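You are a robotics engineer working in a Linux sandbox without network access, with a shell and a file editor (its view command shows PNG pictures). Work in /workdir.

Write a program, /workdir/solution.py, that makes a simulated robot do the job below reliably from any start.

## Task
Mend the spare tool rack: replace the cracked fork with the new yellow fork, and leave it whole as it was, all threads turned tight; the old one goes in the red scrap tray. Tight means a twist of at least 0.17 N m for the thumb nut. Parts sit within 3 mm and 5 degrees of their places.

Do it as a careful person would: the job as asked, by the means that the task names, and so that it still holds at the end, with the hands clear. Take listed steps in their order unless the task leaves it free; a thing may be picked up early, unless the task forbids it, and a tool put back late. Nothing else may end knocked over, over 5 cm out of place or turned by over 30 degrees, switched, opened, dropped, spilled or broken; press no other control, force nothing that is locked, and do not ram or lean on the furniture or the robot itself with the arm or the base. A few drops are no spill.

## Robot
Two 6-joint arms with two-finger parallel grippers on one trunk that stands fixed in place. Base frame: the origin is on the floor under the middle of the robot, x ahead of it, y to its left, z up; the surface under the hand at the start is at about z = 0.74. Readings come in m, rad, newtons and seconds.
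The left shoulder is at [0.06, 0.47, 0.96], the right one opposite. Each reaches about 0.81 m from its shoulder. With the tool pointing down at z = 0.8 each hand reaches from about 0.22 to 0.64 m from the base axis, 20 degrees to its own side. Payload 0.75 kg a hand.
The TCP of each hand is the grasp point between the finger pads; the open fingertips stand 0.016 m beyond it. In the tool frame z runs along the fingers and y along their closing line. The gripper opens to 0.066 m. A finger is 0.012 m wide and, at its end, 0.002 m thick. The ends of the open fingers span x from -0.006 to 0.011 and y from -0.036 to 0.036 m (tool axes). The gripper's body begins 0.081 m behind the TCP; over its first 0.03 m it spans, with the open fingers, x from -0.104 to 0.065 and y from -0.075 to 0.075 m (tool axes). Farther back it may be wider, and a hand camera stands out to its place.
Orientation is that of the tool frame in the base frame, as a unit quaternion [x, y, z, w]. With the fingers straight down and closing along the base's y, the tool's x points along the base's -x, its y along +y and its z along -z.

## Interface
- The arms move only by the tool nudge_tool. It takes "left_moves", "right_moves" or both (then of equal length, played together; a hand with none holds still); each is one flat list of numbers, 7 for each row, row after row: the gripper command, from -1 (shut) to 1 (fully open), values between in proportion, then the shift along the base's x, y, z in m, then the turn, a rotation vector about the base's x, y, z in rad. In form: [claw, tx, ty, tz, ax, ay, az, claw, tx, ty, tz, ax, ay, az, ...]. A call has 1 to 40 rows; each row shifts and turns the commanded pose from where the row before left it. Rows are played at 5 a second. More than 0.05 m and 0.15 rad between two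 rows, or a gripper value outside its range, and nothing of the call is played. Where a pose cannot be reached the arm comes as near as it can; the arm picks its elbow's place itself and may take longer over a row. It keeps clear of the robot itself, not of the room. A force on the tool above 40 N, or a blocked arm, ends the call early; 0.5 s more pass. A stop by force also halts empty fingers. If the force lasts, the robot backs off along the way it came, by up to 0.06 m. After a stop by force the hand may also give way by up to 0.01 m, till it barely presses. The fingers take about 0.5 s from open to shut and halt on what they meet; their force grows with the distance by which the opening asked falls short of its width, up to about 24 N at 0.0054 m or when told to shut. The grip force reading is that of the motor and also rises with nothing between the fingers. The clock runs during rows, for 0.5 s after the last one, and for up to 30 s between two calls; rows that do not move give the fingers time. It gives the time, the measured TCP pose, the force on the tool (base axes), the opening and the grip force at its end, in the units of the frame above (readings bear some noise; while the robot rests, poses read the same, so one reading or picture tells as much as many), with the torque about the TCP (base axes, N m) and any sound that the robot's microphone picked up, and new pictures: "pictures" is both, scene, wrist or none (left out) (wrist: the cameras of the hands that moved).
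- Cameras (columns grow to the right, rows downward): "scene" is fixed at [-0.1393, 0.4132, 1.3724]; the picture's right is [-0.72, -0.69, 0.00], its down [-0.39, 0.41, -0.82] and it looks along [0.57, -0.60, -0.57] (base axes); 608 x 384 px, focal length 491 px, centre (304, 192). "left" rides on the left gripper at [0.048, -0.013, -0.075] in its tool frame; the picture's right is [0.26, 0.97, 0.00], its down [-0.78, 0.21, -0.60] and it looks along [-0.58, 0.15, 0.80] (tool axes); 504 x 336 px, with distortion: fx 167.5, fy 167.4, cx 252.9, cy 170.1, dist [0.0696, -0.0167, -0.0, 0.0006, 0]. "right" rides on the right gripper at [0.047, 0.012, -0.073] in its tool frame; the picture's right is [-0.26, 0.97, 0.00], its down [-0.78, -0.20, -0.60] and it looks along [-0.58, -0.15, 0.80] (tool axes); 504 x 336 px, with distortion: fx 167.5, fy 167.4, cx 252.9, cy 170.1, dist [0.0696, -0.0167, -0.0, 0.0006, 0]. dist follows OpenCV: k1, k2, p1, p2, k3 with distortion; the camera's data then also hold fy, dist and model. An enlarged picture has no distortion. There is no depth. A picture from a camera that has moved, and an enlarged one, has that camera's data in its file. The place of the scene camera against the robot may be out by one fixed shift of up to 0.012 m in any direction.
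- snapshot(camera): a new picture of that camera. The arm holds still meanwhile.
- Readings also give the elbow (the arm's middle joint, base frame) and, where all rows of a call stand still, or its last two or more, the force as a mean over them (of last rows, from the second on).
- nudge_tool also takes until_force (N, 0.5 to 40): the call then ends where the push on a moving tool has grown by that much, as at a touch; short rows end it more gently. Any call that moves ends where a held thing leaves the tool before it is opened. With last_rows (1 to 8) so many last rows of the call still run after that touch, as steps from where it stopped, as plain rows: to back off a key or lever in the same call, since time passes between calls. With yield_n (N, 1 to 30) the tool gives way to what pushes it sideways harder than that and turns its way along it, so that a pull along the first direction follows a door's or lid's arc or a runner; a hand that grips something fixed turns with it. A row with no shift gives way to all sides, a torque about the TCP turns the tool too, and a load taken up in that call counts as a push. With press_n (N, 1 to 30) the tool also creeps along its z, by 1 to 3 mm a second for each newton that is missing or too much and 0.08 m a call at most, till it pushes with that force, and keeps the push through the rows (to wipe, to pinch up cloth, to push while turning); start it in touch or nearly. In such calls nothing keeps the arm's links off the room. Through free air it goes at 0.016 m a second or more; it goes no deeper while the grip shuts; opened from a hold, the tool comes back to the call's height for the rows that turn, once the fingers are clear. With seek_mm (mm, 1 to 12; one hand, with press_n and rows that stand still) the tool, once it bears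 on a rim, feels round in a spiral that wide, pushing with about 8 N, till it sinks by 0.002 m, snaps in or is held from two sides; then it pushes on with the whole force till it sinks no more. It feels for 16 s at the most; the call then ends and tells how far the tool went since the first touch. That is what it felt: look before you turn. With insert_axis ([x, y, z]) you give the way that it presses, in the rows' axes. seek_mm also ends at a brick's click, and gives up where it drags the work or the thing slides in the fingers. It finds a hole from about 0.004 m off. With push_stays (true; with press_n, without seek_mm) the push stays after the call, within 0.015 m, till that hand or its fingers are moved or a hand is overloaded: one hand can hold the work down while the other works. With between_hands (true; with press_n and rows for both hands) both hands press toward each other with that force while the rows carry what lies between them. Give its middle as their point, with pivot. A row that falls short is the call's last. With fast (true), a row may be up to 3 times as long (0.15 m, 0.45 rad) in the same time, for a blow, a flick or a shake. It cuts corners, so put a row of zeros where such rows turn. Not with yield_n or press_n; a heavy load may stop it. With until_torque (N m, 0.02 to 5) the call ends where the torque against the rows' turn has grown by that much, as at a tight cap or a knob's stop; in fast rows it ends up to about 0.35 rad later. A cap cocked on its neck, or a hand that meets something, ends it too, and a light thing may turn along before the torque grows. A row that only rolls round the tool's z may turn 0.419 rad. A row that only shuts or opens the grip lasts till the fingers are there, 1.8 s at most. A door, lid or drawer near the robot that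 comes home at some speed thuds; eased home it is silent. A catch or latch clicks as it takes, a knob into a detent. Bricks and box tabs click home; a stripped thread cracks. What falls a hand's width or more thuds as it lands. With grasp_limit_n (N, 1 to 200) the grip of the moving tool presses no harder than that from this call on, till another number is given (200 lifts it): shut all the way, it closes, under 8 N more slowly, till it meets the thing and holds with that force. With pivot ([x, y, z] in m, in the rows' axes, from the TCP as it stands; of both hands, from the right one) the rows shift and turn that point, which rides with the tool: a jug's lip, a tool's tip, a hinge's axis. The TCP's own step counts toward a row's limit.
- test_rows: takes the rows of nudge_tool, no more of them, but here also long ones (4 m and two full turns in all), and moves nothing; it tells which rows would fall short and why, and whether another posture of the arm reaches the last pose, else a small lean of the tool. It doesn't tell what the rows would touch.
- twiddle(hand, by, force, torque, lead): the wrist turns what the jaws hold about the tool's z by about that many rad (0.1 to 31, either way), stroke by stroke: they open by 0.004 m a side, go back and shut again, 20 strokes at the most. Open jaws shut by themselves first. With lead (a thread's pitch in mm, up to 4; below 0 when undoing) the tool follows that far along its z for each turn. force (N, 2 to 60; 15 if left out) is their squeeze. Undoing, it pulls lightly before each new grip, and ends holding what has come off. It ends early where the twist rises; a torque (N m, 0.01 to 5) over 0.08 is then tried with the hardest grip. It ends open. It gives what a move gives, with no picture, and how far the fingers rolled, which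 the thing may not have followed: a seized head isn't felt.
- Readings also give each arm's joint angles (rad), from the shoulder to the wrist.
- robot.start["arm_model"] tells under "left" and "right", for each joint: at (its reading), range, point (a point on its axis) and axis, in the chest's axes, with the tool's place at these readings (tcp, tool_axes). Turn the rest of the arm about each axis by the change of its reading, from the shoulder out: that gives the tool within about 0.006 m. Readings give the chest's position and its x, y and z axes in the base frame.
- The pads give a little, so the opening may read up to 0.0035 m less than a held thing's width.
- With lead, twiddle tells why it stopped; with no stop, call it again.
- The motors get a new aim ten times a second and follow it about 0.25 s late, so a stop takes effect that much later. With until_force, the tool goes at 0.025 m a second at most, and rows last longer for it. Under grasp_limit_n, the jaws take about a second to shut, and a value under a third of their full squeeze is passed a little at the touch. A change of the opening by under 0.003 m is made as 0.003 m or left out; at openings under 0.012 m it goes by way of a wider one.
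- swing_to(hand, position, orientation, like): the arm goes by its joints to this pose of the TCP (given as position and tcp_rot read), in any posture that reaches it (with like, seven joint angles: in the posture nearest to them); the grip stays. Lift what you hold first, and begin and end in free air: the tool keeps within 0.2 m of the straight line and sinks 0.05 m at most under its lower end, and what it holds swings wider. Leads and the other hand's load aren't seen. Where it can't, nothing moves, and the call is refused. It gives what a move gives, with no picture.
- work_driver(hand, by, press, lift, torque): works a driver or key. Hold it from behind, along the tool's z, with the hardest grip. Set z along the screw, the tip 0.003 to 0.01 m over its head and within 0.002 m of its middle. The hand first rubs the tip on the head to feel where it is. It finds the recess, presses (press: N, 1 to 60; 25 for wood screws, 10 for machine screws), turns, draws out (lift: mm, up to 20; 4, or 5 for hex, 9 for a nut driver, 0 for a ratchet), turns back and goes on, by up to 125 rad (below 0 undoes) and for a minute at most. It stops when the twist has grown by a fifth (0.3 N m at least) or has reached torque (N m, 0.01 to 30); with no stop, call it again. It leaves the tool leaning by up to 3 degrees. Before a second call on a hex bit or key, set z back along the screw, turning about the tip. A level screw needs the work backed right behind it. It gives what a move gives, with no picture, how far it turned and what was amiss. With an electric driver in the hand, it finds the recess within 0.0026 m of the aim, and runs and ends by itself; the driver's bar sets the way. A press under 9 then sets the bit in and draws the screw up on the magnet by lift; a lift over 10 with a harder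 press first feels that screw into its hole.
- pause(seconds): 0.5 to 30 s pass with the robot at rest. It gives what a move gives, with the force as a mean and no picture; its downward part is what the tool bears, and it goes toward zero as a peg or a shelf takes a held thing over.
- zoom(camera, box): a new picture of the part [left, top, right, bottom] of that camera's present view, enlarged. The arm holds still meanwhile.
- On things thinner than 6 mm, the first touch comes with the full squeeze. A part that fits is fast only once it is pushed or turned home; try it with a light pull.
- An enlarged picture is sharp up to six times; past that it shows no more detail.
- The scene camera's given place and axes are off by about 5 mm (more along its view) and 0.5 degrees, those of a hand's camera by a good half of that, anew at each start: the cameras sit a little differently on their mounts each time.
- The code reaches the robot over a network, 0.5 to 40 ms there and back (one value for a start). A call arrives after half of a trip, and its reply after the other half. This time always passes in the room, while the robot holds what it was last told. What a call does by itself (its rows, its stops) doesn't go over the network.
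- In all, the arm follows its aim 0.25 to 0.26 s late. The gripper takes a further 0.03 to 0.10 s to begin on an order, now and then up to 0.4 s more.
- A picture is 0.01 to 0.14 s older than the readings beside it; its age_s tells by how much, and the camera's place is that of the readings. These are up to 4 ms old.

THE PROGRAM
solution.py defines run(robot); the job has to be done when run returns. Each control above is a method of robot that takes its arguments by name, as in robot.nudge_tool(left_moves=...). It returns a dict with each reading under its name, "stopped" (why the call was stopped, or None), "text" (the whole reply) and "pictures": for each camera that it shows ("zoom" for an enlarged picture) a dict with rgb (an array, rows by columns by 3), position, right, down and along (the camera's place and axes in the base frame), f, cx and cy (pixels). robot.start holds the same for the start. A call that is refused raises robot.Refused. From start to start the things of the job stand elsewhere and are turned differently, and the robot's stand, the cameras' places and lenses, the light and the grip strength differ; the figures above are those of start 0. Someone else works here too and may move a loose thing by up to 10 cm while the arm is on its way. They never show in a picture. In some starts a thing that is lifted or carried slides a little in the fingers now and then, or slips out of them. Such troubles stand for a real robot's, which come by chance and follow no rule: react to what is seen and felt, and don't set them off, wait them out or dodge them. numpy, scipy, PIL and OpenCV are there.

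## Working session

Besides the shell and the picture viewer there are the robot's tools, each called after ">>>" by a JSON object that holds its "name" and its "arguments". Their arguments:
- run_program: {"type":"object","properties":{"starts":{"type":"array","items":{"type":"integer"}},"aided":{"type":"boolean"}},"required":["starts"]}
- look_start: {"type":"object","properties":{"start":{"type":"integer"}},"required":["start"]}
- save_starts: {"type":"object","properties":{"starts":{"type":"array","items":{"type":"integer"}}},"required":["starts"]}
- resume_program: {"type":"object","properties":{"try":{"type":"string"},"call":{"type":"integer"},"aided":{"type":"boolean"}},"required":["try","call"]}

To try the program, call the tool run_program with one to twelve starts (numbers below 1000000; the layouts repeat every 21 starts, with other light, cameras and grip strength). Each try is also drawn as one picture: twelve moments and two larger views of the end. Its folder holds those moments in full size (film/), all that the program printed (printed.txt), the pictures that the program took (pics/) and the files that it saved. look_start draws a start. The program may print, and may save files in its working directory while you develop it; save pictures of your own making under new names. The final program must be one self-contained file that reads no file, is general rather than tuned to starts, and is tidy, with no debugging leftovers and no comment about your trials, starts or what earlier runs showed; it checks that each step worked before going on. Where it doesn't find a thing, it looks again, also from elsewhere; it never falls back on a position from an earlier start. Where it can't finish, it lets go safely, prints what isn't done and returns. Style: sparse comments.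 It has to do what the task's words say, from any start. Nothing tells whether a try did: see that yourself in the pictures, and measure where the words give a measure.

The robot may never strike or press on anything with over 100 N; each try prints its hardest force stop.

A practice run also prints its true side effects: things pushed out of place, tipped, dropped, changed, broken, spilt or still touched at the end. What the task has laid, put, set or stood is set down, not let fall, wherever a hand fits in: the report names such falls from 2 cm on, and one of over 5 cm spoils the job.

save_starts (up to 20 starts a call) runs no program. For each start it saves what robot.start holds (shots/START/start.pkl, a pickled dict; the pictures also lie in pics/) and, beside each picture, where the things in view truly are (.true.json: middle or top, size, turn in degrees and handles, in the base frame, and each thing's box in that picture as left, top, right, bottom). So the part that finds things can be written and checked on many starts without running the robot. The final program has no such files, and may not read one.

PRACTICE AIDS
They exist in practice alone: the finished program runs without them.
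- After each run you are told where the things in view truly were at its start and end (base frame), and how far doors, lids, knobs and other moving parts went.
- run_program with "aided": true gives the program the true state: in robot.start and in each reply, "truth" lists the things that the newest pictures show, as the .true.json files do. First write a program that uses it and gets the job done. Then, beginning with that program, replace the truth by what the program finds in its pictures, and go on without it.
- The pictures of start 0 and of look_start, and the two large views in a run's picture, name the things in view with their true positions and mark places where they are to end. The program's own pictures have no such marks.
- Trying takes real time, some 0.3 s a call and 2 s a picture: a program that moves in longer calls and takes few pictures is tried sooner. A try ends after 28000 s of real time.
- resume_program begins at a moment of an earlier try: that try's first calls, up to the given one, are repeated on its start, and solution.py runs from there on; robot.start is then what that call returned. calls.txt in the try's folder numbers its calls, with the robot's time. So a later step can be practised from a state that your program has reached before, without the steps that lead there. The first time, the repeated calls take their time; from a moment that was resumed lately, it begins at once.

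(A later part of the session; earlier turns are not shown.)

```bash
cd /workdir && cat src/job.py
```

```text
from world import *

STUD_TOP, THREAD_TOP, LEAD, TIGHT = .028, .0232, .001, .25
# The fingers settle on the nut's ribs, so it turns by whole notches (degrees).
NOTCH, SIDE_TILT, NUT_OPENING, HOLDER_WEIGHT = 45, 5, .034, 4.5
PROBES = [(0, 0), (0, 0), (1.5, 0), (-1.5, 0), (0, 1.5), (0, -1.5), (3, 0), (-3, 0), (2, 2), (-2, -2), (2, -2), (-2, 2)]


def azimuth_of(T):
    return np.arctan2(-T[0, 1], T[1, 1])


class Job(World):
    def __init__(self, robot):
        super().__init__(robot)
        self.worker = self.helper = None
        self.sides = cycle((0, -1, 1, -1))

    def assign_hands(self):
        left, right = [self.lever(hand, shift()) for hand in self.hands]
        self.worker = self.hands[0] if left < right - .04 else self.hands[1]
        self.helper = self.other(self.worker)
        for nut in self.nuts:
            nut.stroke = self.plan_strokes(nut)

    def lever(self, hand, T):
        return np.linalg.norm((apply(twist(hand.x[:6]) @ hand.base, hand.shoulder) - T[:3, 3])[:2])

    def free_hands(self, but=None):
        return [hand for hand in (self.worker, self.helper) if self.in_hand(hand) in (None, but)]

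    def ease(self, T, grasp, room):
        return room.rate(grasp.hand, [raised(T @ grasp.T, .03), T @ grasp.T], grasp.opening)

    def station_room(self, *skip):
        return self.room(self.worker, self.old, self.new, self.strip, self.holder, *skip, alone=True)

    def rack_options(self, part):
        """The grasps in which the working hand serves the part's place on the rack, the least tilted first."""
        if part in self.nuts:
            return [part.grasp(self.worker, part.stroke[0], a) for a in part.turns]
        room = self.station_room(*self.nuts)
        scores = {t: min(self.ease(part.home, part.grasp(self.worker, t), room), .7) for t in range(12, 44, 2)}
        if not max(scores.values()):
            raise Trouble(f'the place of the {part.name} is out of reach')
        tilts = [t for t in scores if scores[t] >= max(scores.values())]
        return [part.grasp(self.worker, t, a) for t in tilts[:10:3] for a in part.turns]

    def rooms(self, part, later=False):
        gone = [p for p in self.parts if p.mounted and later and part is self.new]
        return {hand: self.room(hand, part, *gone, alone=self.holder.hand is not self.other(hand)) for hand in self.hands}

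    def best_grasp(self, T, options, rooms):
        best = 0., None
        for grasp in options:
            best = max(best, (self.ease(T, grasp, rooms[grasp.hand]), grasp), key=first)
            if best[0] >= 1:
                break
        return best

    def any_grasps(self, part, hands):
        """Ways to take a part off the table, the surest first; a fork may also be taken by one of its arms."""
        tilts = 12, 0, 24, -15, 36, -30, 46
        if part not in (self.old, self.new):
            return [part.grasp(hand, tilt, a) for tilt in tilts for a in part.turns for hand in hands]
        leans = [tool((0, 0, 0), a, tilt) for tilt in tilts for a in (0, 180)]
        arms = [(shift(-.054 + .014 * min(L[0, 2], 0), y, .005) @ L, .013) for L in leans for y in (-.0255, .0255)]
        across = [(shift(x, 0, .0045) @ L, part.width) for L in leans for x in (-.01, -.035, .015)]
        return [Grasp(hand, *way) for way in arms + across for hand in hands]

    def places(self, part):
        """Clear poses on the table for a part, the handiest first, each with how clear it is."""
        things = Room([item for item in self.items(lambda p: p is not part and not p.hold) if item[0] is not TABLE_TOP])
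        outline, side = points_of(part.items()), self.worker.sign
        outline = outline[outline[:, 2] < .001]
        centre, wish = (outline.min(0) + outline.max(0)) / 2, np.array([-.17, -.08 * side])
        grid = [np.array([x, y + self.middle]) for x in np.arange(-.205, 0, .02) for y in np.arange(-.24, .32, .02)]
        for place, a in product(sorted(grid, key=lambda p: np.linalg.norm((p - wish) * (2.5, 1))),
                                sorted(range(-180, 180, 20), key=lambda a: abs(a - 30 * side))):
            T = shift(*place, TABLE_Z) @ turn(z=np.radians(a)) @ shift(*-centre)
            P = apply(T, outline)
            clear = min((things.distance(P).min() - .005) / .02, 1)
            if clear > 0 and P[:, 0].min() > -.235 and P[:, 1].max() < .33 + self.middle:
                yield clear, T

    def free_place(self, part, options=()):
        """A place to put a held part down, where one of the options can take it again."""
        grasp, best = part.hold._replace(T=off_the_table(part.hold.T)), (0., None)
        room, rooms = self.room(grasp.hand, part), self.rooms(part, True)
        for k, (score, T) in enumerate(self.places(part)):
            if score > best[0]:
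                score = min(score, self.ease(T, grasp, room))
            if score > best[0] and options:
                score = min(score, self.best_grasp(T, options, rooms)[0])
            best = max(best, (score, T), key=first)
            if best[0] >= max(1 - k / 2000, .5):
                break
        if options and best[0] < .45:
            return self.free_place(part)
        if not best[0]:
            raise Trouble(f'there is no free place for the {part.name}')
        return best[1]

    def sight_rack(self, hand):
        if not (self.look(hand) or self.look(hand, .4)):
            raise Trouble(f'the {hand.name} camera has lost the rack')

    def sight(self, hand, part):
        """Bring the hand's and the part's poses into agreement with a picture."""
        if part.mounted:
            return self.sight_rack(hand)
        T, share = self.measure(hand, part, LOOSE)
        if share > .6:
            part.T = T
        elif part in (self.tray, *self.nuts) or not self.spot(hand, part, hand.look(FULL)):
            raise Lost(part)

    def inspect(self, part, firm=True):
        """Measure anew how a part lies in the fingers."""
        T, share = self.measure(part.hand, part, IN_HAND, .008, firm)
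        seen = share > (.4 if part is self.holder else .5)
        if seen:
            part.hold = part.hold._replace(T=inv(T) @ part.hand.tip)
        return seen

    def approach(self, hand, T, width):
        """Travel to T, or as far back along the fingers as there is room for."""
        room = self.room(hand)
        for ahead in (0, .015, .03, .045):
            if room.rate(hand, [T @ shift(z=ahead)], width) > .3:
                break
        else:
            ahead = 0
        self.travel(hand, T @ shift(z=ahead), width)

    def take(self, part, grasp):
        hand, hover = grasp.hand, part.height + .005 - grasp.T[2, 3]
        self.make_way(hand)
        for attempt in range(6):
            before = part.T
            for back in (.06, .025, 0)[min(attempt, 1):]:
                G = raised(part.T @ grasp.T, hover) @ shift(z=-back)
                if back:
                    self.approach(hand, G, grasp.opening)
                else:
                    hand.settle(G, .001)
                self.sight(hand, part)
                if gap(before, part.T)[0] > .02 or gap(before, part.T)[1] > .2:
                    return False
            G = part.T @ grasp.T
            hand.sink(raised(G, hover - .001))
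            hand.move(G, .003)
            self.note('down', hand, G, part)
            if hand.tip[2, 3] - G[2, 3] < .0035:
                hand.settle(G, .0012, tries=2)
                if abs(hand.grip(0) - grasp.width + .0005) < .003:
                    self.attach(part, grasp)
                    return True
                hand.grip(grasp.opening)
            hand.move(raised(hand.tip, .02), .005)
        raise Trouble(f'the fingers do not get hold of the {part.name}')

    def attach(self, part, grasp):
        miss = inv(grasp.T) @ inv(part.T) @ grasp.hand.tip
        miss[1, 3] = 0
        part.hold = grasp._replace(T=grasp.T @ miss)

    def lift(self, part):
        hand, start, width, push = part.hand, part.hand.tip, part.hand.width, 0
        top, risen = STUD_TOP + .008 - part.T[2, 3] if part.mounted else .012, 0.
        while risen < top - .005:
            if push > 6:
                raise Trouble(f'the {part.name} is stuck')
            hand.move(raised(start, min(risen + .013, top)), .003 if part.mounted else .006, force=(0, 0, push))
            self.check_hold(hand)
            self.note('lift', hand, start, part)
            if part.mounted and hand.width < width - .0025:
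                raise Trouble(f'a finger has slid off the {part.name}')
            before, risen = risen, hand.tip[2, 3] - start[2, 3]
            push += 3 * (risen < before + .003)
        self.inspect(part, part.mounted)
        part.mounted = False
        self.note('held', hand, start, part)

    def aim(self, part, T):
        """The hand's pose that brings a held part to T, pitched as little as its reach demands."""
        for pitch in (0, -2, 2, -4, 4, -7, 7, -10, 10, -15, 15, -22, 22):
            G = off_the_table(T @ part.hold.T) @ turn(y=np.radians(pitch))
            if all(part.hand.joints(raised(G, h)) is not None for h in (-.004, .03)):
                return G
        raise Trouble(f'the place for the {part.name} is out of reach')

    def lower(self, hand, G, depth):
        """Let the hand down from G by up to depth; True if it comes to rest on something."""
        for drop in np.arange(.004, depth + .008, .004):
            before = hand.tip[2, 3]
            hand.move(raised(G, -drop), .004)
            self.check_hold(hand)
            if hand.tip[2, 3] > max(G[2, 3] - drop + .004, before - .0015):
                return True
        return False

    def release(self, part):
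        grasp = part.hold
        grasp.hand.load = 0.
        grasp.hand.relax()
        part.T, part.hold = part.T if part.mounted else part.pose, None
        grasp.hand.grip(grasp.opening)

    def set_down(self, part, T):
        """Put a held part down at T; False if something is in the way."""
        hand, clear = part.hand, .03 if T[2, 3] < TABLE_Z + .001 else .045
        self.make_way(hand)
        self.travel(hand, raised(self.aim(part, T), clear))
        self.inspect(part, False)
        G = self.aim(part, T)
        hand.settle(raised(G, clear - .018), .002)
        touched = self.lower(hand, raised(G, clear - .018), clear)
        self.note(f'set {touched}', hand, G, part)
        if hand.tip[2, 3] > G[2, 3] + .007:
            hand.move(raised(G, clear), .006)
            return False
        self.release(part)
        part.T = level(part.T, min(T[2, 3], TABLE_Z + .002))
        hand.move(raised(G, clear), .006)
        self.sight(hand, part)
        self.note('lies', hand, G, part)
        return True

    def persist(self, step, *arguments):
        """Repeat a step until it says that it is done, finding again what gets lost on the way."""
        setbacks = 0
        for _ in range(14):
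            try:
                if step(*arguments):
                    return
            except Lost as lost:
                print(lost)
                self.recover(lost.part)
            except Gone:
                raise
            except Trouble as trouble:
                setbacks += 1
                if setbacks > 2:
                    raise
                print(trouble)
                self.regroup()
        raise Trouble(f'{step.__name__} fails time and again')

    def recover(self, part):
        if part is self.holder:
            if gap(part.T, part.home)[0] > .05:
                raise Gone('the tool holder is lost')
            part.T = part.home
            return self.back_off(self.worker)
        near = part.home is not None and np.linalg.norm((part.T - part.home)[:2, 3]) < .03
        part.mounted = False
        if not (near and self.on_studs(part)):
            self.search(self.free_hands() or [self.worker], part)

    def on_studs(self, part):
        """True if a close look shows the part on its studs."""
        part.rest(0)
        hand, last, grasp = self.worker, part.T, self.rack_options(part)[0]
        part.T = part.home
        G = part.grasp(hand, *part.stroke[:2]).T if part in self.nuts else grasp.T
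        self.make_way(hand)
        self.travel(hand, shift(*part.home[:2, 3], STUD_TOP + .008) @ G @ shift(z=-.02), OPEN)
        self.sight_rack(hand)
        best = .5, last
        for z in np.linspace(part.home[2, 3], THREAD_TOP, 3) if part in self.nuts else [part.home[2, 3]]:
            part.T = shift(*part.home[:2, 3], z)
            T, share = self.measure(hand, part, ON_STUD, firm=True)
            best = max(best, (share * (abs(T[2, 3] - z) < .003), part.T), key=first)
        part.T, part.mounted = best[1], best[1] is not last
        return part.mounted

    def back_off(self, hand):
        """Take a hand off the work, leaving there what is not yet free of it."""
        part = self.in_hand(hand)
        if part and part.mounted:
            self.release(part)
        elif not part:
            hand.relax()
            hand.grip(min(hand.width + .012, OPEN))
        hand.move(hand.tip @ shift(z=-.04), .008)

    def regroup(self):
        if self.holder.hand is not self.worker:
            self.back_off(self.worker)
            self.survey(self.worker, 2)
        for part in self.parts:
            if part.hold and part is not self.holder:
                self.park(part)

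    def stage(self, part, options):
        """True once the loose part lies where one of the options can take it; else moves it toward such a place."""
        now, later = self.rooms(part), self.rooms(part, True)
        score = self.best_grasp(part.T, options, later)[0]
        if score > .4:
            return True
        goals = [T for clear, T in islice(self.places(part), 0, None, 5)
                 if clear > .5 and self.best_grasp(T, options, later)[0] > .5][:120]
        grasps = self.any_grasps(part, self.free_hands())
        onward = [grasp for grasp in grasps if any(self.ease(T, grasp, now[grasp.hand]) > .5 for T in goals)]
        other, grasp = self.best_grasp(part.T, onward, now)
        detour = self.best_grasp(part.T, grasps, now)
        if other < min(.4, detour[0] - .1):
            (other, grasp), options = detour, onward
        if max(score, other) < .25 and part in (self.old, self.new) and self.drag(part):
            return False
        if score >= other * bool(onward):
            if score:
                return True
            raise Trouble(f'the {part.name} lies out of reach')
        if self.take(part, grasp):
            self.lift(part)
            self.park(part, options)
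        return False

    def drag(self, fork):
        """Draw a fork into the open with the shut fingertips, between its arms or on its plate; False if out of reach."""
        rooms, best = self.rooms(fork), (0.,)
        outward = np.copysign(1, -.17 - apply(fork.T, (-.03, 0, 0))[0])
        pulls = [shift(outward * d * np.cos(a), d * np.sin(a)) for d in (.055, .035) for a in (0, .8, -.8)]
< truncated lines 326-640 >
... self.room(hand), points_of(self.held(hand))
        if all(room.clearance(hand, q, hand.width, load) > .008 for q in path[len(path) // 4:]):
            return path

    def offer_holder(self):
        """Bring the holder to where the other hand can bear it."""
        hand, helper = self.worker, self.helper
        places = [shift(x, -helper.sign * y, .01) @ turn(z=np.radians(hand.sign * a))
                  for y in np.arange(0, .25, .03) for x in (-.17, -.2) for a in (0, 20, -20, 40, 60)]
        for T in sorted(places, key=lambda T: round(max(self.lever(helper, T), .54), 2)):
            path = self.glide(hand, T)
            if path and self.knob_grasp(T, path[-1])[0] > .7:
                done = hand.follow(path)
                self.check_hold(hand)
                self.inspect(self.holder)
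                return done
        raise Trouble('there is no room to hand the tool holder over')

    def knob_grasp(self, T, worker_at=None):
        hand = self.helper
        room = self.room(hand, self.holder, other_at=worker_at)
        inward = apply(hand.base, hand.shoulder) - T[:3, 3]
        azimuth = np.degrees(np.arctan2(-inward[1], -inward[0]))
        options = [inv(T) @ tool(apply(T, (0, 0, KNOB_Z)), azimuth + a * hand.sign, tilt) @ shift(z=.009)
                   for tilt in (30, 38, 22) for a in (0, 20, -20, 40, -40)]
        return max(((room.rate(hand, [T @ G, T @ G @ shift(z=-.06)], .04), Grasp(hand, G, .0105)) for G in options), key=first)

    def hand_over(self, hand):
        holder, giver = self.holder, self.other(hand)
        if holder.hand is hand:
            return True
        score, grasp = (1, self.low_grasp) if hand is self.worker else self.knob_grasp(holder.pose)
        if not score:
            raise Trouble('the other hand does not reach the tool holder')
        self.travel(hand, holder.pose @ grasp.T @ shift(z=-.06), grasp.opening + .008)
        self.look(hand)
        for back in (.025, 0):
            self.check_hold(giver)
            T, share = self.measure(hand, holder, HANGING)
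            if share > .35:
                holder.hold = holder.hold._replace(T=inv(T) @ giver.tip)
            T = holder.pose
            hand.settle(T @ grasp.T @ shift(z=-back), .0012)
        self.note('true at', hand, T @ grasp.T, holder)
        if not self.grip_holder(grasp):
            return False
        self.note('true gripped', hand, T @ grasp.T, holder)
        hand.load = HOLDER_WEIGHT
        hand.relax()
        self.release(holder)
        holder.T = T
        self.attach(holder, grasp)
        self.meeting = hand.tip
        giver.grip(giver.width + .008)
        giver.move(giver.tip @ shift(z=-.07), .008)
        self.check_hold(hand)
        self.note('true handed', hand, T @ grasp.T, holder)
        return True

    def hold_aside(self):
        hand = self.helper
        room, load = self.room(hand, alone=True), points_of(self.held(hand))
        places = [shift(x, self.middle - hand.sign * y, .02) for y in np.arange(.4, .1, -.02) for x in (-.17, -.2, -.14)]
        for place in sorted(places, key=lambda T: round(max(self.lever(hand, T), .55), 2)):
            T = shift(*(place - self.holder.pose)[:3, 3]) @ hand.tip
            if place[1, 3] < .29 + self.middle and room.rate(hand, [T], hand.width) >= 1 \
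                    and room.distance(apply(T, load)).min() > .02:
                self.travel(hand, T)
                self.note('parked', hand, T, self.holder)
                return True
        raise Trouble('there is no room to hold the tool holder aside')

    def bring_holder(self):
        if self.holder.hand is self.helper:
            self.make_way(self.helper)
            self.travel(self.helper, self.meeting)
        return self.hand_over(self.worker)

    def hang_holder(self):
        """Slide the holder between the fork's prongs until it meets their noses."""
        hand, holder = self.worker, self.holder
        at = lambda x, z=0.: shift(x, 0, .0015 + z) @ holder.hold.T
        if not holder.hold:
            return True
        self.make_way(hand)
        self.inspect(holder, False)
        hand.move(at(-.15, .005), .008)
        self.note('true', hand, at(-.15, .005), holder)
        for z in np.array([0, 0, 0, 0, 1, -1, 0, 1, -1, 2, -2, 3, -3]) * MM:
            hand.settle(at(-.125, z), .002)
            self.check_hold(hand)
            self.sight_rack(hand)
            seen, width = self.inspect(holder), hand.width
            hand.settle(at(-.115, z), .0006)
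            self.note('true before', hand, at(-.115, z), holder)
            for x in (-.106, -.098, -.091, -.086, -.082, -.079):
                if not seen or hand.width < width - .001:
                    break
                hand.move(at(x, z), .004)
                self.check_hold(hand)
                self.note(f'true {x}', hand, at(x, z), holder)
                if holder.pose[0, 3] < x - .003:
                    break
            met = holder.pose[0, 3] > -.089 and self.inspect(holder)
            if met and holder.pose[0, 3] > -.089 and abs(holder.pose[2, 3]) < .004 and holder.pose[2, 2] > .99:
                self.release(holder)
                holder.T = shift(holder.T[0, 3])
                hand.grip(.05)
                hand.move(hand.tip @ shift(z=-.06), .008)
                self.note('true back', hand, hand.tip, holder)
                return True
            hand.move(at(-.125, z), .004)
        raise Trouble('the tool holder does not go between the prongs')

    def push_holder(self):
        """Push the holder past the fork's noses by its flange; where it jams there, lever it past one nose at a time."""
        hand, holder = self.worker, self.holder
        x, force, free, near = holder.T[0, 3] - .006, 0, True, holder.T[0, 3] > -.07
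        side = 0 if near else next(self.sides) * hand.sign
        back, end = (.02, -.07) if side else (FLAT, SEAT_X + .002)
        at = lambda x: tool((x - back, .014 * side, .0105), 0, 58)
        self.travel(hand, at(x) @ shift(z=-.035), .003 if side else .012)
        self.sight_rack(hand)
        hand.settle(at(x), .001)
        while free and force < (4 if x > SEAT_X - .008 else 8) and x < end:
            free = hand.move(at(x + .0025), .003, force=force * hand.base[:3, :3].T @ (1, 0, -.5))
            self.note(f'push {side} {force}', hand, at(x), holder)
            last, x = x, hand.tip[0, 3] + back
            force += 1.5 * (x < last + .001)
        hand.relax()
        holder.T = shift(min(x, SEAT_X))
        hand.move(hand.tip @ shift(z=-.03), .005)

    def holder_yaw(self, hand):
        """How far the holder is turned, by the straight edge that the flat gives to the top of its flange."""
        view = self.close_up(hand, [(HOLDER[1], self.holder.T)], .004)
        r, y = np.meshgrid(np.arange(FLAT - .003, FLAT + .003, .0002), np.linspace(-.009, .009, 37))
        strip, back, edge = np.stack([-r, y, np.full_like(r, .012)], -1), inv(hand.tip @ hand.mount) @ self.holder.T, {}
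        for a in np.arange(-50, 50.1, .5):
            uv = view.project(apply(back @ turn(z=np.radians(a)), strip))
            profile = map_coordinates(view.bright, uv.T[::-1], order=1, mode='nearest').mean(1)
            edge[a] = (profile[:-2] - profile[2:]).max()
        return max(edge, key=edge.get)

    def seat_holder(self):
        """True once the holder is seen in its seat and turned as it was; else pushes it home or turns it."""
        hand, holder = self.worker, self.holder
        room = self.room(hand, holder, alone=True)
        at = lambda tilt, azimuth, back=0.: tool(apply(holder.T, (0, 0, .04)), azimuth, tilt) @ shift(z=.004 - back)
        tilt, azimuth = max(product((25, 32, 40), np.array([15, 30, 0]) * hand.sign), key=lambda way: room.rate(
            hand, [at(way[0], way[1] + a, back) for a in (-15, 15) for back in (0, .05)], .04))
        self.make_way(hand)
        self.travel(hand, at(tilt, azimuth, .05), .04)
        self.sight_holder(hand)
        if holder.T[0, 3] < SEAT_X - .002:
            self.push_holder()
            return False
        yaw = self.holder_yaw(hand)
        self.note(f'true yaw {yaw}', hand, hand.tip, holder)
        holder.mounted = abs(yaw) < 2.2
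        if not holder.mounted:
            half = np.clip(yaw / 2, -15, 15)
            hand.move(at(tilt, azimuth + half, .02), .008)
            hand.settle(at(tilt, azimuth + half))
            hand.grip(0)
            hand.move(at(tilt, azimuth - half), .001)
            hand.relax()
            hand.grip(.04)
            hand.move(at(tilt, azimuth - half, .05), .008)
        return holder.mounted

    def return_holder(self):
        for step in (self.bring_holder, self.hang_holder, self.seat_holder):
            self.persist(step)

    def lay_holder(self):
        """Stand the holder on a clear part of the table and let it over, turning in the fingers, until it lies."""
        hand, holder = self.holder.hand, self.holder
        if not hand:
            return
        things = Room([item for item in self.items(lambda p: not p.hold) if item[0] is not TABLE_TOP])
        room, length = self.room(hand), holder.hold.T[2, 3] + .075
        for x, y, a in product((-.13, -.17, -.21, -.07, -.01), np.arange(-.44, .44, .02) * hand.sign, (60, 90, 30, 0)):
            foot = shift(x, y + self.middle, TABLE_Z) @ turn(z=np.radians(a * hand.sign))
            grips = [apply(foot @ turn(y=-t), (0, 0, length)) for t in np.linspace(0, np.arccos(.024 / length), 16)]
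            arc = [tool(p, a * hand.sign, np.degrees(np.arccos(-hand.tip[2, 2]))) for p in grips]
            axis = np.linspace(foot[:3, 3], grips[-1], 8)
            if things.distance(axis).min() > .03 and (axis[:, :2] > (-.22, -.44)).all() \
                    and axis[:, 1].max() < .31 + self.middle and room.rate(hand, arc[::5], hand.width) > .3:
                self.make_way(hand)
                self.travel(hand, raised(arc[0], .015))
                self.lower(hand, hand.tip, .015)
                hand.load /= 2
                hand.follow(hand.path(arc[1:]))
                self.release(holder)
                holder.T = None
                return hand.move(raised(hand.tip, .06), .01)

    def tray_place(self, grasp, room=None, leans=(0, 12, -12)):
        """Where the cracked fork goes in the tray; if that is far off, it is let down on its near edge first."""
        room = room or self.open_room(grasp.hand, self.old)
        middle = shift(-points_of(self.old.items())[:, 0].mean())
        places = [self.tray.T @ shift(z=.002 + .032 * abs(lean)) @ turn(x=lean) @ turn(z=np.radians(a + b)) @ middle
                  for lean in np.radians(leans) for b in (0, 10, -10) for a in (0, 180)]
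        return max(((min(self.ease(T, grasp, room), .55), T) for T in places), key=first)

    def tray_options(self, hands):
        rooms = {hand: self.room(hand, self.old, alone=True) for hand in hands}
        return [grasp for grasp in self.any_grasps(self.old, hands) if self.tray_place(grasp, rooms[grasp.hand], [0])[0] > .5]

    def scrapped(self):
        if self.old.hold or self.old.T is None or self.tray.T is None:
            return False
        return (abs(apply(inv(self.tray.T) @ self.old.T, OLD_FORK.verts)[:, :2]) < (.079, .061)).all()

    def discard(self):
        old, tray = self.old, self.tray
        if self.scrapped():
            return True
        if not old.hold and not self.fetch(old, self.tray_options(self.free_hands())):
            return False
        hand = old.hand
        score, T = self.tray_place(old.hold)
        if not score:
            self.park(old, self.tray_options(self.hands))
            return False
        self.make_way(hand)
        self.travel(hand, raised(self.aim(old, T), .05))
        T, share = self.measure(hand, tray, LOOSE)
        tray.T = T if share > .6 else tray.T
        if not self.set_down(old, self.tray_place(old.hold)[1]):
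            raise Lost(tray)
        self.sight(hand, tray)
        return self.scrapped()

    def put_away(self):
        """Take the cracked fork to the tray, or else to the table until a hand that reaches the tray is free."""
        if self.old.hold and self.tray_place(self.old.hold)[0] > .5:
            return self.discard()
        return self.park(self.old, self.tray_options(self.hands))

    def prepare(self):
        for hand in self.hands:
            hand.swing(hand.solve(stand_by(hand)))
        for hand in self.hands * 2:
            if hand.name not in self.orange and self.find_rack(hand):
                self.survey(hand, 5)
                self.withdraw(hand)
        if len(self.orange) < 2:
            raise Trouble('the hand cameras do not find the rack with its cracked fork')
        self.assign_hands()
        for part in (self.tray, self.new):
            self.search(self.free_hands(), part)

    def mend(self):
        self.prepare()
        self.persist(self.stage, self.new, self.rack_options(self.new))
        self.persist(self.pull_holder)
        self.persist(self.offer_holder)
        self.persist(self.hand_over, self.helper)
        self.persist(self.hold_aside)
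        for part in (*self.nuts, self.strip, self.old):
            self.persist(self.dismount, part)
        self.persist(self.mount, self.new)
        self.persist(self.mount, self.strip)
        for nut in self.nuts:
            self.persist(self.tighten, nut)
        self.return_holder()
        self.persist(self.discard)
        for hand in self.hands:
            self.withdraw(hand)

    def clear(self, hand):
        part = self.in_hand(hand)
        if part and not part.mounted:
            self.lower(hand, hand.tip, .2)
            self.release(part)
        self.back_off(hand)
        self.withdraw(hand)

    def give_up(self):
        """Put down what is held, the holder into the fork if that is clamped, and take the hands away."""
        loose = [part for part in self.parts if part.hold and not part.mounted]
        steps = [(self.persist, self.park, part) for part in loose if part is not self.holder]
        if self.holder in loose:
            steps += [(self.return_holder,)] * any(nut.tight for nut in self.nuts) + [(self.lay_holder,)]
        for step, *arguments in steps + [(self.clear, hand) for hand in (self.worker, self.helper) if hand]:
            try:
                step(*arguments)
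            except Exception as trouble:
                print(trouble)

    def undone(self):
        states = {'the cracked fork is not in the scrap tray': self.scrapped(),
                  'the new fork is not on the rack': self.new.mounted,
                  'the clamp strip is not in its place': self.strip.mounted,
                  'the thumb nuts are not both tight': all(nut.tight for nut in self.nuts),
                  'the tool holder is not in its seat': self.holder.mounted and self.holder.T[0, 3] > SEAT_X - .003}
        return [what for what, done in states.items() if not done]

    def note(self, *arguments):
        pass
```

```bash
cd /workdir && sed -n 320,645p src/job.py
```

```text
    def drag(self, fork):
        """Draw a fork into the open with the shut fingertips, between its arms or on its plate; False if out of reach."""
        rooms, best = self.rooms(fork), (0.,)
        outward = np.copysign(1, -.17 - apply(fork.T, (-.03, 0, 0))[0])
        pulls = [shift(outward * d * np.cos(a), d * np.sin(a)) for d in (.055, .035) for a in (0, .8, -.8)]
        for x, pull, tilt, a, hand in product((SEAT_X, -.01, .015), pulls, (15, 25, 35, 45),
                                              (0, 25, 50, -25, 80, -45), self.free_hands()):
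            T = tool(apply(fork.T, (x, 0, .006)), a * hand.sign, tilt)
            if best[0] < .55 and (x > SEAT_X or fork.T[:3, 0] @ pull[:3, 3] > -.6 * np.linalg.norm(pull[:3, 3])):
                best = max(best, (rooms[hand].rate(hand, [T, raised(T, .03), pull @ T], 0), hand, x, T, pull), key=first)
        if not best[0]:
            return False
        _, hand, x, T, pull = best
        self.make_way(hand)
        self.travel(hand, raised(T, .025) @ shift(z=-.02), .04)
        self.sight(hand, fork)
        point = apply(fork.T, (x, 0, .006))
        if np.linalg.norm(point - T[:3, 3]) < .015:
            T = pose(T[:3, :3], point)
            hand.grip(.003)
            hand.settle(raised(T, .012), .002)
            hand.move(T, .003, force=(0, 0, -3 * (x > SEAT_X)))
            hand.move(pull @ T, .003, force=(0, 0, -3 * (x > SEAT_X)))
            hand.move(raised(hand.tip, .03), .006)
            self.search(self.free_hands(), fork)
        return True

    def fetch(self, part, options):
        """True once the part is held in one of these grasps; a nut that has tipped over is stood up first."""
        ways = lambda: part.tipping_grasps(self.free_hands(part)) if part.lie else options
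        if not part.hold:
            if not (self.stage(part, ways()) and self.take(part, self.best_grasp(part.T, ways(), self.rooms(part))[1])):
                return False
            self.lift(part)
            if part.lie:
                part.tip_up()
                self.park(part, ways())
                self.examine(self.free_hands(), part)
        return bool(part.hold)

    def park(self, part, options=()):
        for _ in range(3):
            if not part.hold or self.set_down(part, self.free_place(part, options)):
                return True
            self.take_stock(part.hand)
        raise Trouble(f'the {part.name} cannot be put down')

    def take_stock(self, hand):
        """Find again all that lies on the table."""
        for part in self.parts:
            if not (part.mounted or part.hold):
                self.search(self.free_hands() or [hand], part)

    def dismount(self, part):
        """Take a part off the studs and put it aside."""
        if part.mounted and part in self.nuts:
            self.unscrew(part)
        elif part.mounted and self.take(part, self.rack_options(part)[0]):
            self.lift(part)
        if part.mounted:
            return False
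        return self.put_away() if part is self.old else self.park(part, self.rack_options(part))

    def put_on(self, part, seat, yaw=0.):
        """Lower a held part over the studs until it rests at the height of its seat."""
        hand, over, misses = part.hand, shift(*part.home[:2, 3], STUD_TOP + .004) @ turn(z=yaw), 0
        self.make_way(hand)
        if gap(hand.tip, self.aim(part, over))[0] > .02:
            self.travel(hand, raised(self.aim(part, over), .02))
            self.look(hand)
        hand.settle(raised(self.aim(part, over), .005), .002)
        for _ in range(20):
            self.sight_rack(hand)
            self.inspect(part)
            G = shift(*np.multiply(PROBES[misses % len(PROBES)], MM)) @ self.aim(part, over)
            hand.sink(G)
            self.note('over', hand, G, part)
            self.lower(hand, G, over[2, 3] - seat + .004)
            self.note('probe', hand, G, part)
            if part.pose[2, 3] < min(seat + .0035, (seat + STUD_TOP) / 2):
                return
            misses += np.linalg.norm((hand.tip - G)[:2, 3]) < .001
            hand.move(raised(G, .005), .003)
        raise Trouble(f'the {part.name} does not go onto the studs')

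    def mount(self, part):
        if part.mounted:
            return True
        if not self.fetch(part, self.rack_options(part)):
            return False
        hand = part.hand
        self.put_on(part, part.home[2, 3], np.pi * (abs(azimuth_of(part.hold.T)) > np.pi / 2))
        self.release(part)
        part.T, part.mounted = part.home, True
        hand.move(raised(hand.tip, STUD_TOP + .008 - hand.tip[2, 3]), .004)
        self.sight_rack(hand)
        T, share = self.measure(hand, part, LOOSE, firm=True)
        self.note('lies', hand, hand.tip, part)
        if share < .4 or gap(T, part.home)[0] > .006:
            raise Lost(part)
        return True

    def plan_strokes(self, nut):
        """Tilt, middle azimuth, half swing and half roll of the stroke that turns this nut by the most notches."""
        hand, room = self.worker, self.station_room(nut)

        def free(stroke, phase, bend):
            poses = [self.nut_pose(nut, stroke, phase, z) for z in (nut.home[2, 3], STUD_TOP + .003)]
            return room.rate(hand, poses, NUT_OPENING) > .35 and hand.joints(poses[0])[2] > LIMITS[2, 0] + bend

        azimuths = np.arange(-96, 97, 6) + 30 * hand.sign
        for bend in (.28, .18, .07):
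            best = 0, None
            for tilt in range(4, 42, 2):
                ok = np.flatnonzero(np.diff([0] + [free((tilt, a, 0, 0), 0, bend) for a in azimuths] + [0])).reshape(-1, 2)
                if not len(ok) or best[0] == 4:
                    continue
                low, high = azimuths[max(ok, key=np.diff) - (0, 1)]
                most = np.degrees(np.arcsin(min(np.sin(np.radians(SIDE_TILT)) / np.sin(np.radians(tilt)), 1)))
                for notches in range(best[0] + 1, 5):
                    swing = min(high - low, notches * NOTCH) / 2
                    plan = tilt, (low + high) / 2, swing, notches * NOTCH / 2 - swing
                    if swing >= 15 and plan[3] <= most and all(free(plan, s, bend) for s in (-1, -.5, .5, 1)):
                        best = notches, plan
            if best[0]:
                return best[1]
        raise Trouble('a thumb nut is out of reach')

    def nut_pose(self, nut, plan, phase, z=None):
        tilt, azimuth, swing, roll = plan
        z = nut.T[2, 3] if z is None else z
        return shift(*nut.home[:2, 3], z) @ nut.grasp(self.worker, tilt, azimuth + phase * swing).T @ turn(z=-np.radians(phase * roll))

    def sweep(self, nut, plan, start, end, width, step=8., **options):
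        n = int(abs(end - start) * (plan[2] + plan[3]) / step) + 1
        poses = [self.nut_pose(nut, plan, s) for s in np.linspace(start, end, n + 1)[1:]]
        return self.worker.follow(self.worker.path(poses), width=width, rest=1, **options)

    def reach_nut(self, nut, plan):
        hand = self.worker
        self.make_way(hand)
        self.travel(hand, self.nut_pose(nut, plan, 0, STUD_TOP + .012) @ shift(z=-.03), NUT_OPENING)
        self.sight(hand, nut)
        hand.settle(self.nut_pose(nut, plan, 0) @ shift(z=-.018), .0015)
        self.sight(hand, nut)
        T, share = self.measure(hand, nut, ON_STUD, firm=True)
        if share < .4:
            raise Lost(nut)
        self.screw(nut, np.clip(nut.T[2, 3], T[2, 3] - .0015, T[2, 3] + .0015))
        hand.settle(self.nut_pose(nut, plan, 0))

    def screw(self, nut, z):
        nut.T = shift(*nut.home[:2, 3], np.clip(z, nut.home[2, 3], THREAD_TOP))

    def leave_nut(self):
        hand = self.worker
        hand.relax()
        hand.grip(NUT_OPENING)
        hand.move(raised(hand.tip, .025), .006)

    def wind_back(self, nut, plan, start, end):
        """Go back with open fingers; True if the hand ends at the right height."""
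        hand, T = self.worker, self.nut_pose(nut, plan, end)
        self.sweep(nut, plan, start, end, NUT_OPENING, 12.)
        hand.settle(T, .0015, tries=3)
        hand.settle(T, .003, tries=4)
        self.note('ready', hand, T, nut)
        return abs(hand.tip[2, 3] - T[2, 3]) < .003

    def turn_nut(self, nut, plan, start, end):
        """Turn the nut with shut fingers; False if the hand is stopped or loses it."""
        done = self.sweep(nut, plan, start, end, 0)
        self.screw(nut, nut.T[2, 3] + round((end - start) * (plan[2] + plan[3]) / NOTCH) * NOTCH / 360 * LEAD)
        self.note('turned', self.worker, self.nut_pose(nut, plan, end), nut)
        return done and self.worker.width > nut.width - .004

    def comes_off(self, nut):
        hand, start = self.worker, self.worker.tip
        for height in (.004, .007):
            hand.move(raised(start, height), .005)
            self.note('pulled', hand, start, nut)
            if hand.tip[2, 3] > start[2, 3] + .003:
                return True
        hand.move(start, .005)
        return False

    def unscrew(self, nut):
        """Turn the nut up its stud until a light pull takes it off."""
        hand, plan, phase, nut.tight = self.worker, nut.stroke, 0, False
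        self.note(f'plan {plan}', hand, hand.tip, nut)
        self.reach_nut(nut, plan)
        for _ in range(int(9 * 180 / (plan[2] + plan[3]))):
            self.wind_back(nut, plan, phase, -1)
            phase, height = 1, hand.tip[2, 3]
            if not self.turn_nut(nut, plan, -1, 1):
                break
            risen = hand.tip[2, 3] - height
            held = Grasp(hand, inv(raised(nut.T, max(risen, 0))) @ hand.tip, nut.width)
            if risen > .003 or nut.T[2, 3] > THREAD_TOP - .0001 and self.comes_off(nut):
                nut.hold = held
                return self.lift(nut)
        self.leave_nut()

    def start_nut(self, nut):
        if nut.mounted:
            return True
        if not self.fetch(nut, self.rack_options(nut)):
            return False
        tilt, azimuth, swing, _ = nut.stroke
        phase, plan = min(1, 30 / swing), (tilt, azimuth, swing, 0)
        self.put_on(nut, THREAD_TOP, np.radians(azimuth + phase * swing) - azimuth_of(nut.hold.T))
        self.screw(nut, THREAD_TOP - .002)
        self.turn_nut(nut, plan, phase, -1)
        self.check_hold(self.worker)
        self.screw(nut, THREAD_TOP - (phase + 1) * swing / 360 * LEAD)
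        nut.hold, nut.mounted = None, True
        self.leave_nut()
        return True

    def twist_nut(self, nut, plan):
        """One stroke in short steps, cut short once the twist is past its peak; gives that twist and the phase."""
        hand, peak = self.worker, 0.
        phases = np.linspace(1, -1, int(plan[2] / 3) + 1)
        for start, end in zip(phases, phases[1:]):
            holds = self.turn_nut(nut, plan, start, end)
            now = hand.torque @ hand.read[:3, 2] / hand.read[2, 2]
            peak = max(peak, now)
            self.note(f'twist {now:.2f}', hand, self.nut_pose(nut, plan, end), nut)
            drift = np.linalg.norm((hand.tip - self.nut_pose(nut, plan, end))[:2, 3])
            if not holds or drift > .005 or peak > 1.5 * TIGHT or peak > max(TIGHT, now + .04):
                break
        hand.relax()
        return peak, end

    def tighten(self, nut):
        if not self.start_nut(nut):
            return False
        plan, phase, firm = nut.stroke, 0, 0
        self.reach_nut(nut, plan)
        while nut.T[2, 3] - (plan[2] + plan[3]) / 180 * LEAD > nut.home[2, 3] + .0004:
            self.wind_back(nut, plan, phase, 1)
            if not self.turn_nut(nut, plan, 1, -1):
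                self.leave_nut()
                return False
            phase = -1
        # The twist reads true only while the hand swings about the stud without rolling.
        short = plan[0], plan[1], min(plan[2], 24), 0
        phase *= plan[2] / short[2]
        for _ in range(20):
            level_grip = self.wind_back(nut, short, phase, 1)
            peak, phase = self.twist_nut(nut, short)
            self.note('true', self.worker, self.worker.tip, nut)
            firm = firm + level_grip if peak > TIGHT else 0
            if firm == 3 or self.worker.width < nut.width - .004:
                break
        self.leave_nut()
        nut.tight = firm == 3
        return nut.tight

    def sight_holder(self, hand):
        """Find how far along the fork the holder hangs."""
        holder, best = self.holder, (.4, None)
        self.sight_rack(hand)
        for x in (holder.T[0, 3], SEAT_X, -.066, -.075, -.084):
            if best[0] < .55:
                holder.T = shift(x)
                best = max(best, self.measure(hand, holder, IN_FORK)[::-1], key=first)
        if best[1] is None:
            holder.T = holder.home
            raise Trouble('the tool holder is not seen in the fork')
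        holder.T = shift(*best[1][:2, 3])

    def pull_holder(self):
        hand, holder = self.worker, self.holder
        room = self.room(hand, holder, alone=True)
        options = [holder.grasp(hand, tilt, hand.sign * a) for tilt in (59, 52, 66, 45) for a in (25, 20, 30, 10, 0, 40)]
        score, self.low_grasp = max(((room.rate(hand, [holder.T @ g.T, shift(-.09) @ holder.T @ g.T], .045), g)
                                     for g in options), key=first)
        if not score:
            raise Trouble('the tool holder is out of reach')
        self.make_way(hand)
        self.travel(hand, holder.T @ self.low_grasp.T @ shift(z=-.07), .05)
        self.sight_holder(hand)
        G = holder.T @ self.low_grasp.T
        hand.settle(G @ shift(z=-.025), .002)
        self.sight_rack(hand)
        hand.settle(G)
        if not self.grip_holder(self.low_grasp):
            return False
        self.attach(holder, self.low_grasp)
        G, width, hand.load, holder.mounted = holder.home @ holder.hold.T, hand.width, HOLDER_WEIGHT, True
        for force in (0, 3, 6, 10):
            hand.move(shift(-.03) @ G, .004, force=force * hand.base[:3, :3].T @ (-1, 0, 0))
            self.note(f'pull {force}', hand, G, holder)
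            self.check_hold(hand)
            if hand.width < width - .0015:
                break
            if hand.tip[0, 3] < G[0, 3] - .022:
                holder.mounted = False
                hand.move(shift(-.085) @ G, .006)
                self.note('out', hand, G, holder)
                self.check_hold(hand)
                return True
        self.back_off(hand)
        return False

    def grip_holder(self, grasp):
        hand = grasp.hand
        if abs(hand.grip(0) - grasp.width) < .0035:
            return True
        hand.grip(grasp.opening)
        hand.move(hand.tip @ shift(z=-.06), .01)
        return False

    def glide(self, hand, T):
        """The straight joint path that carries the holder upright to T, or None."""
        path = [hand.joints(G) for G in hand.line(T @ self.holder.hold.T, .008)]
        if any(q is None for q in path) or abs(np.diff([hand.q] + path, axis=0)).max() > .2:
            return None
        room, load = self.room(hand), points_of(self.held(hand))
        if all(room.clearance(hand, q, hand.width, load) > .008 for q in path[len(path) // 4:]):
            return path

    def offer_holder(self):
        """Bring the holder to where the other hand can bear it."""
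```

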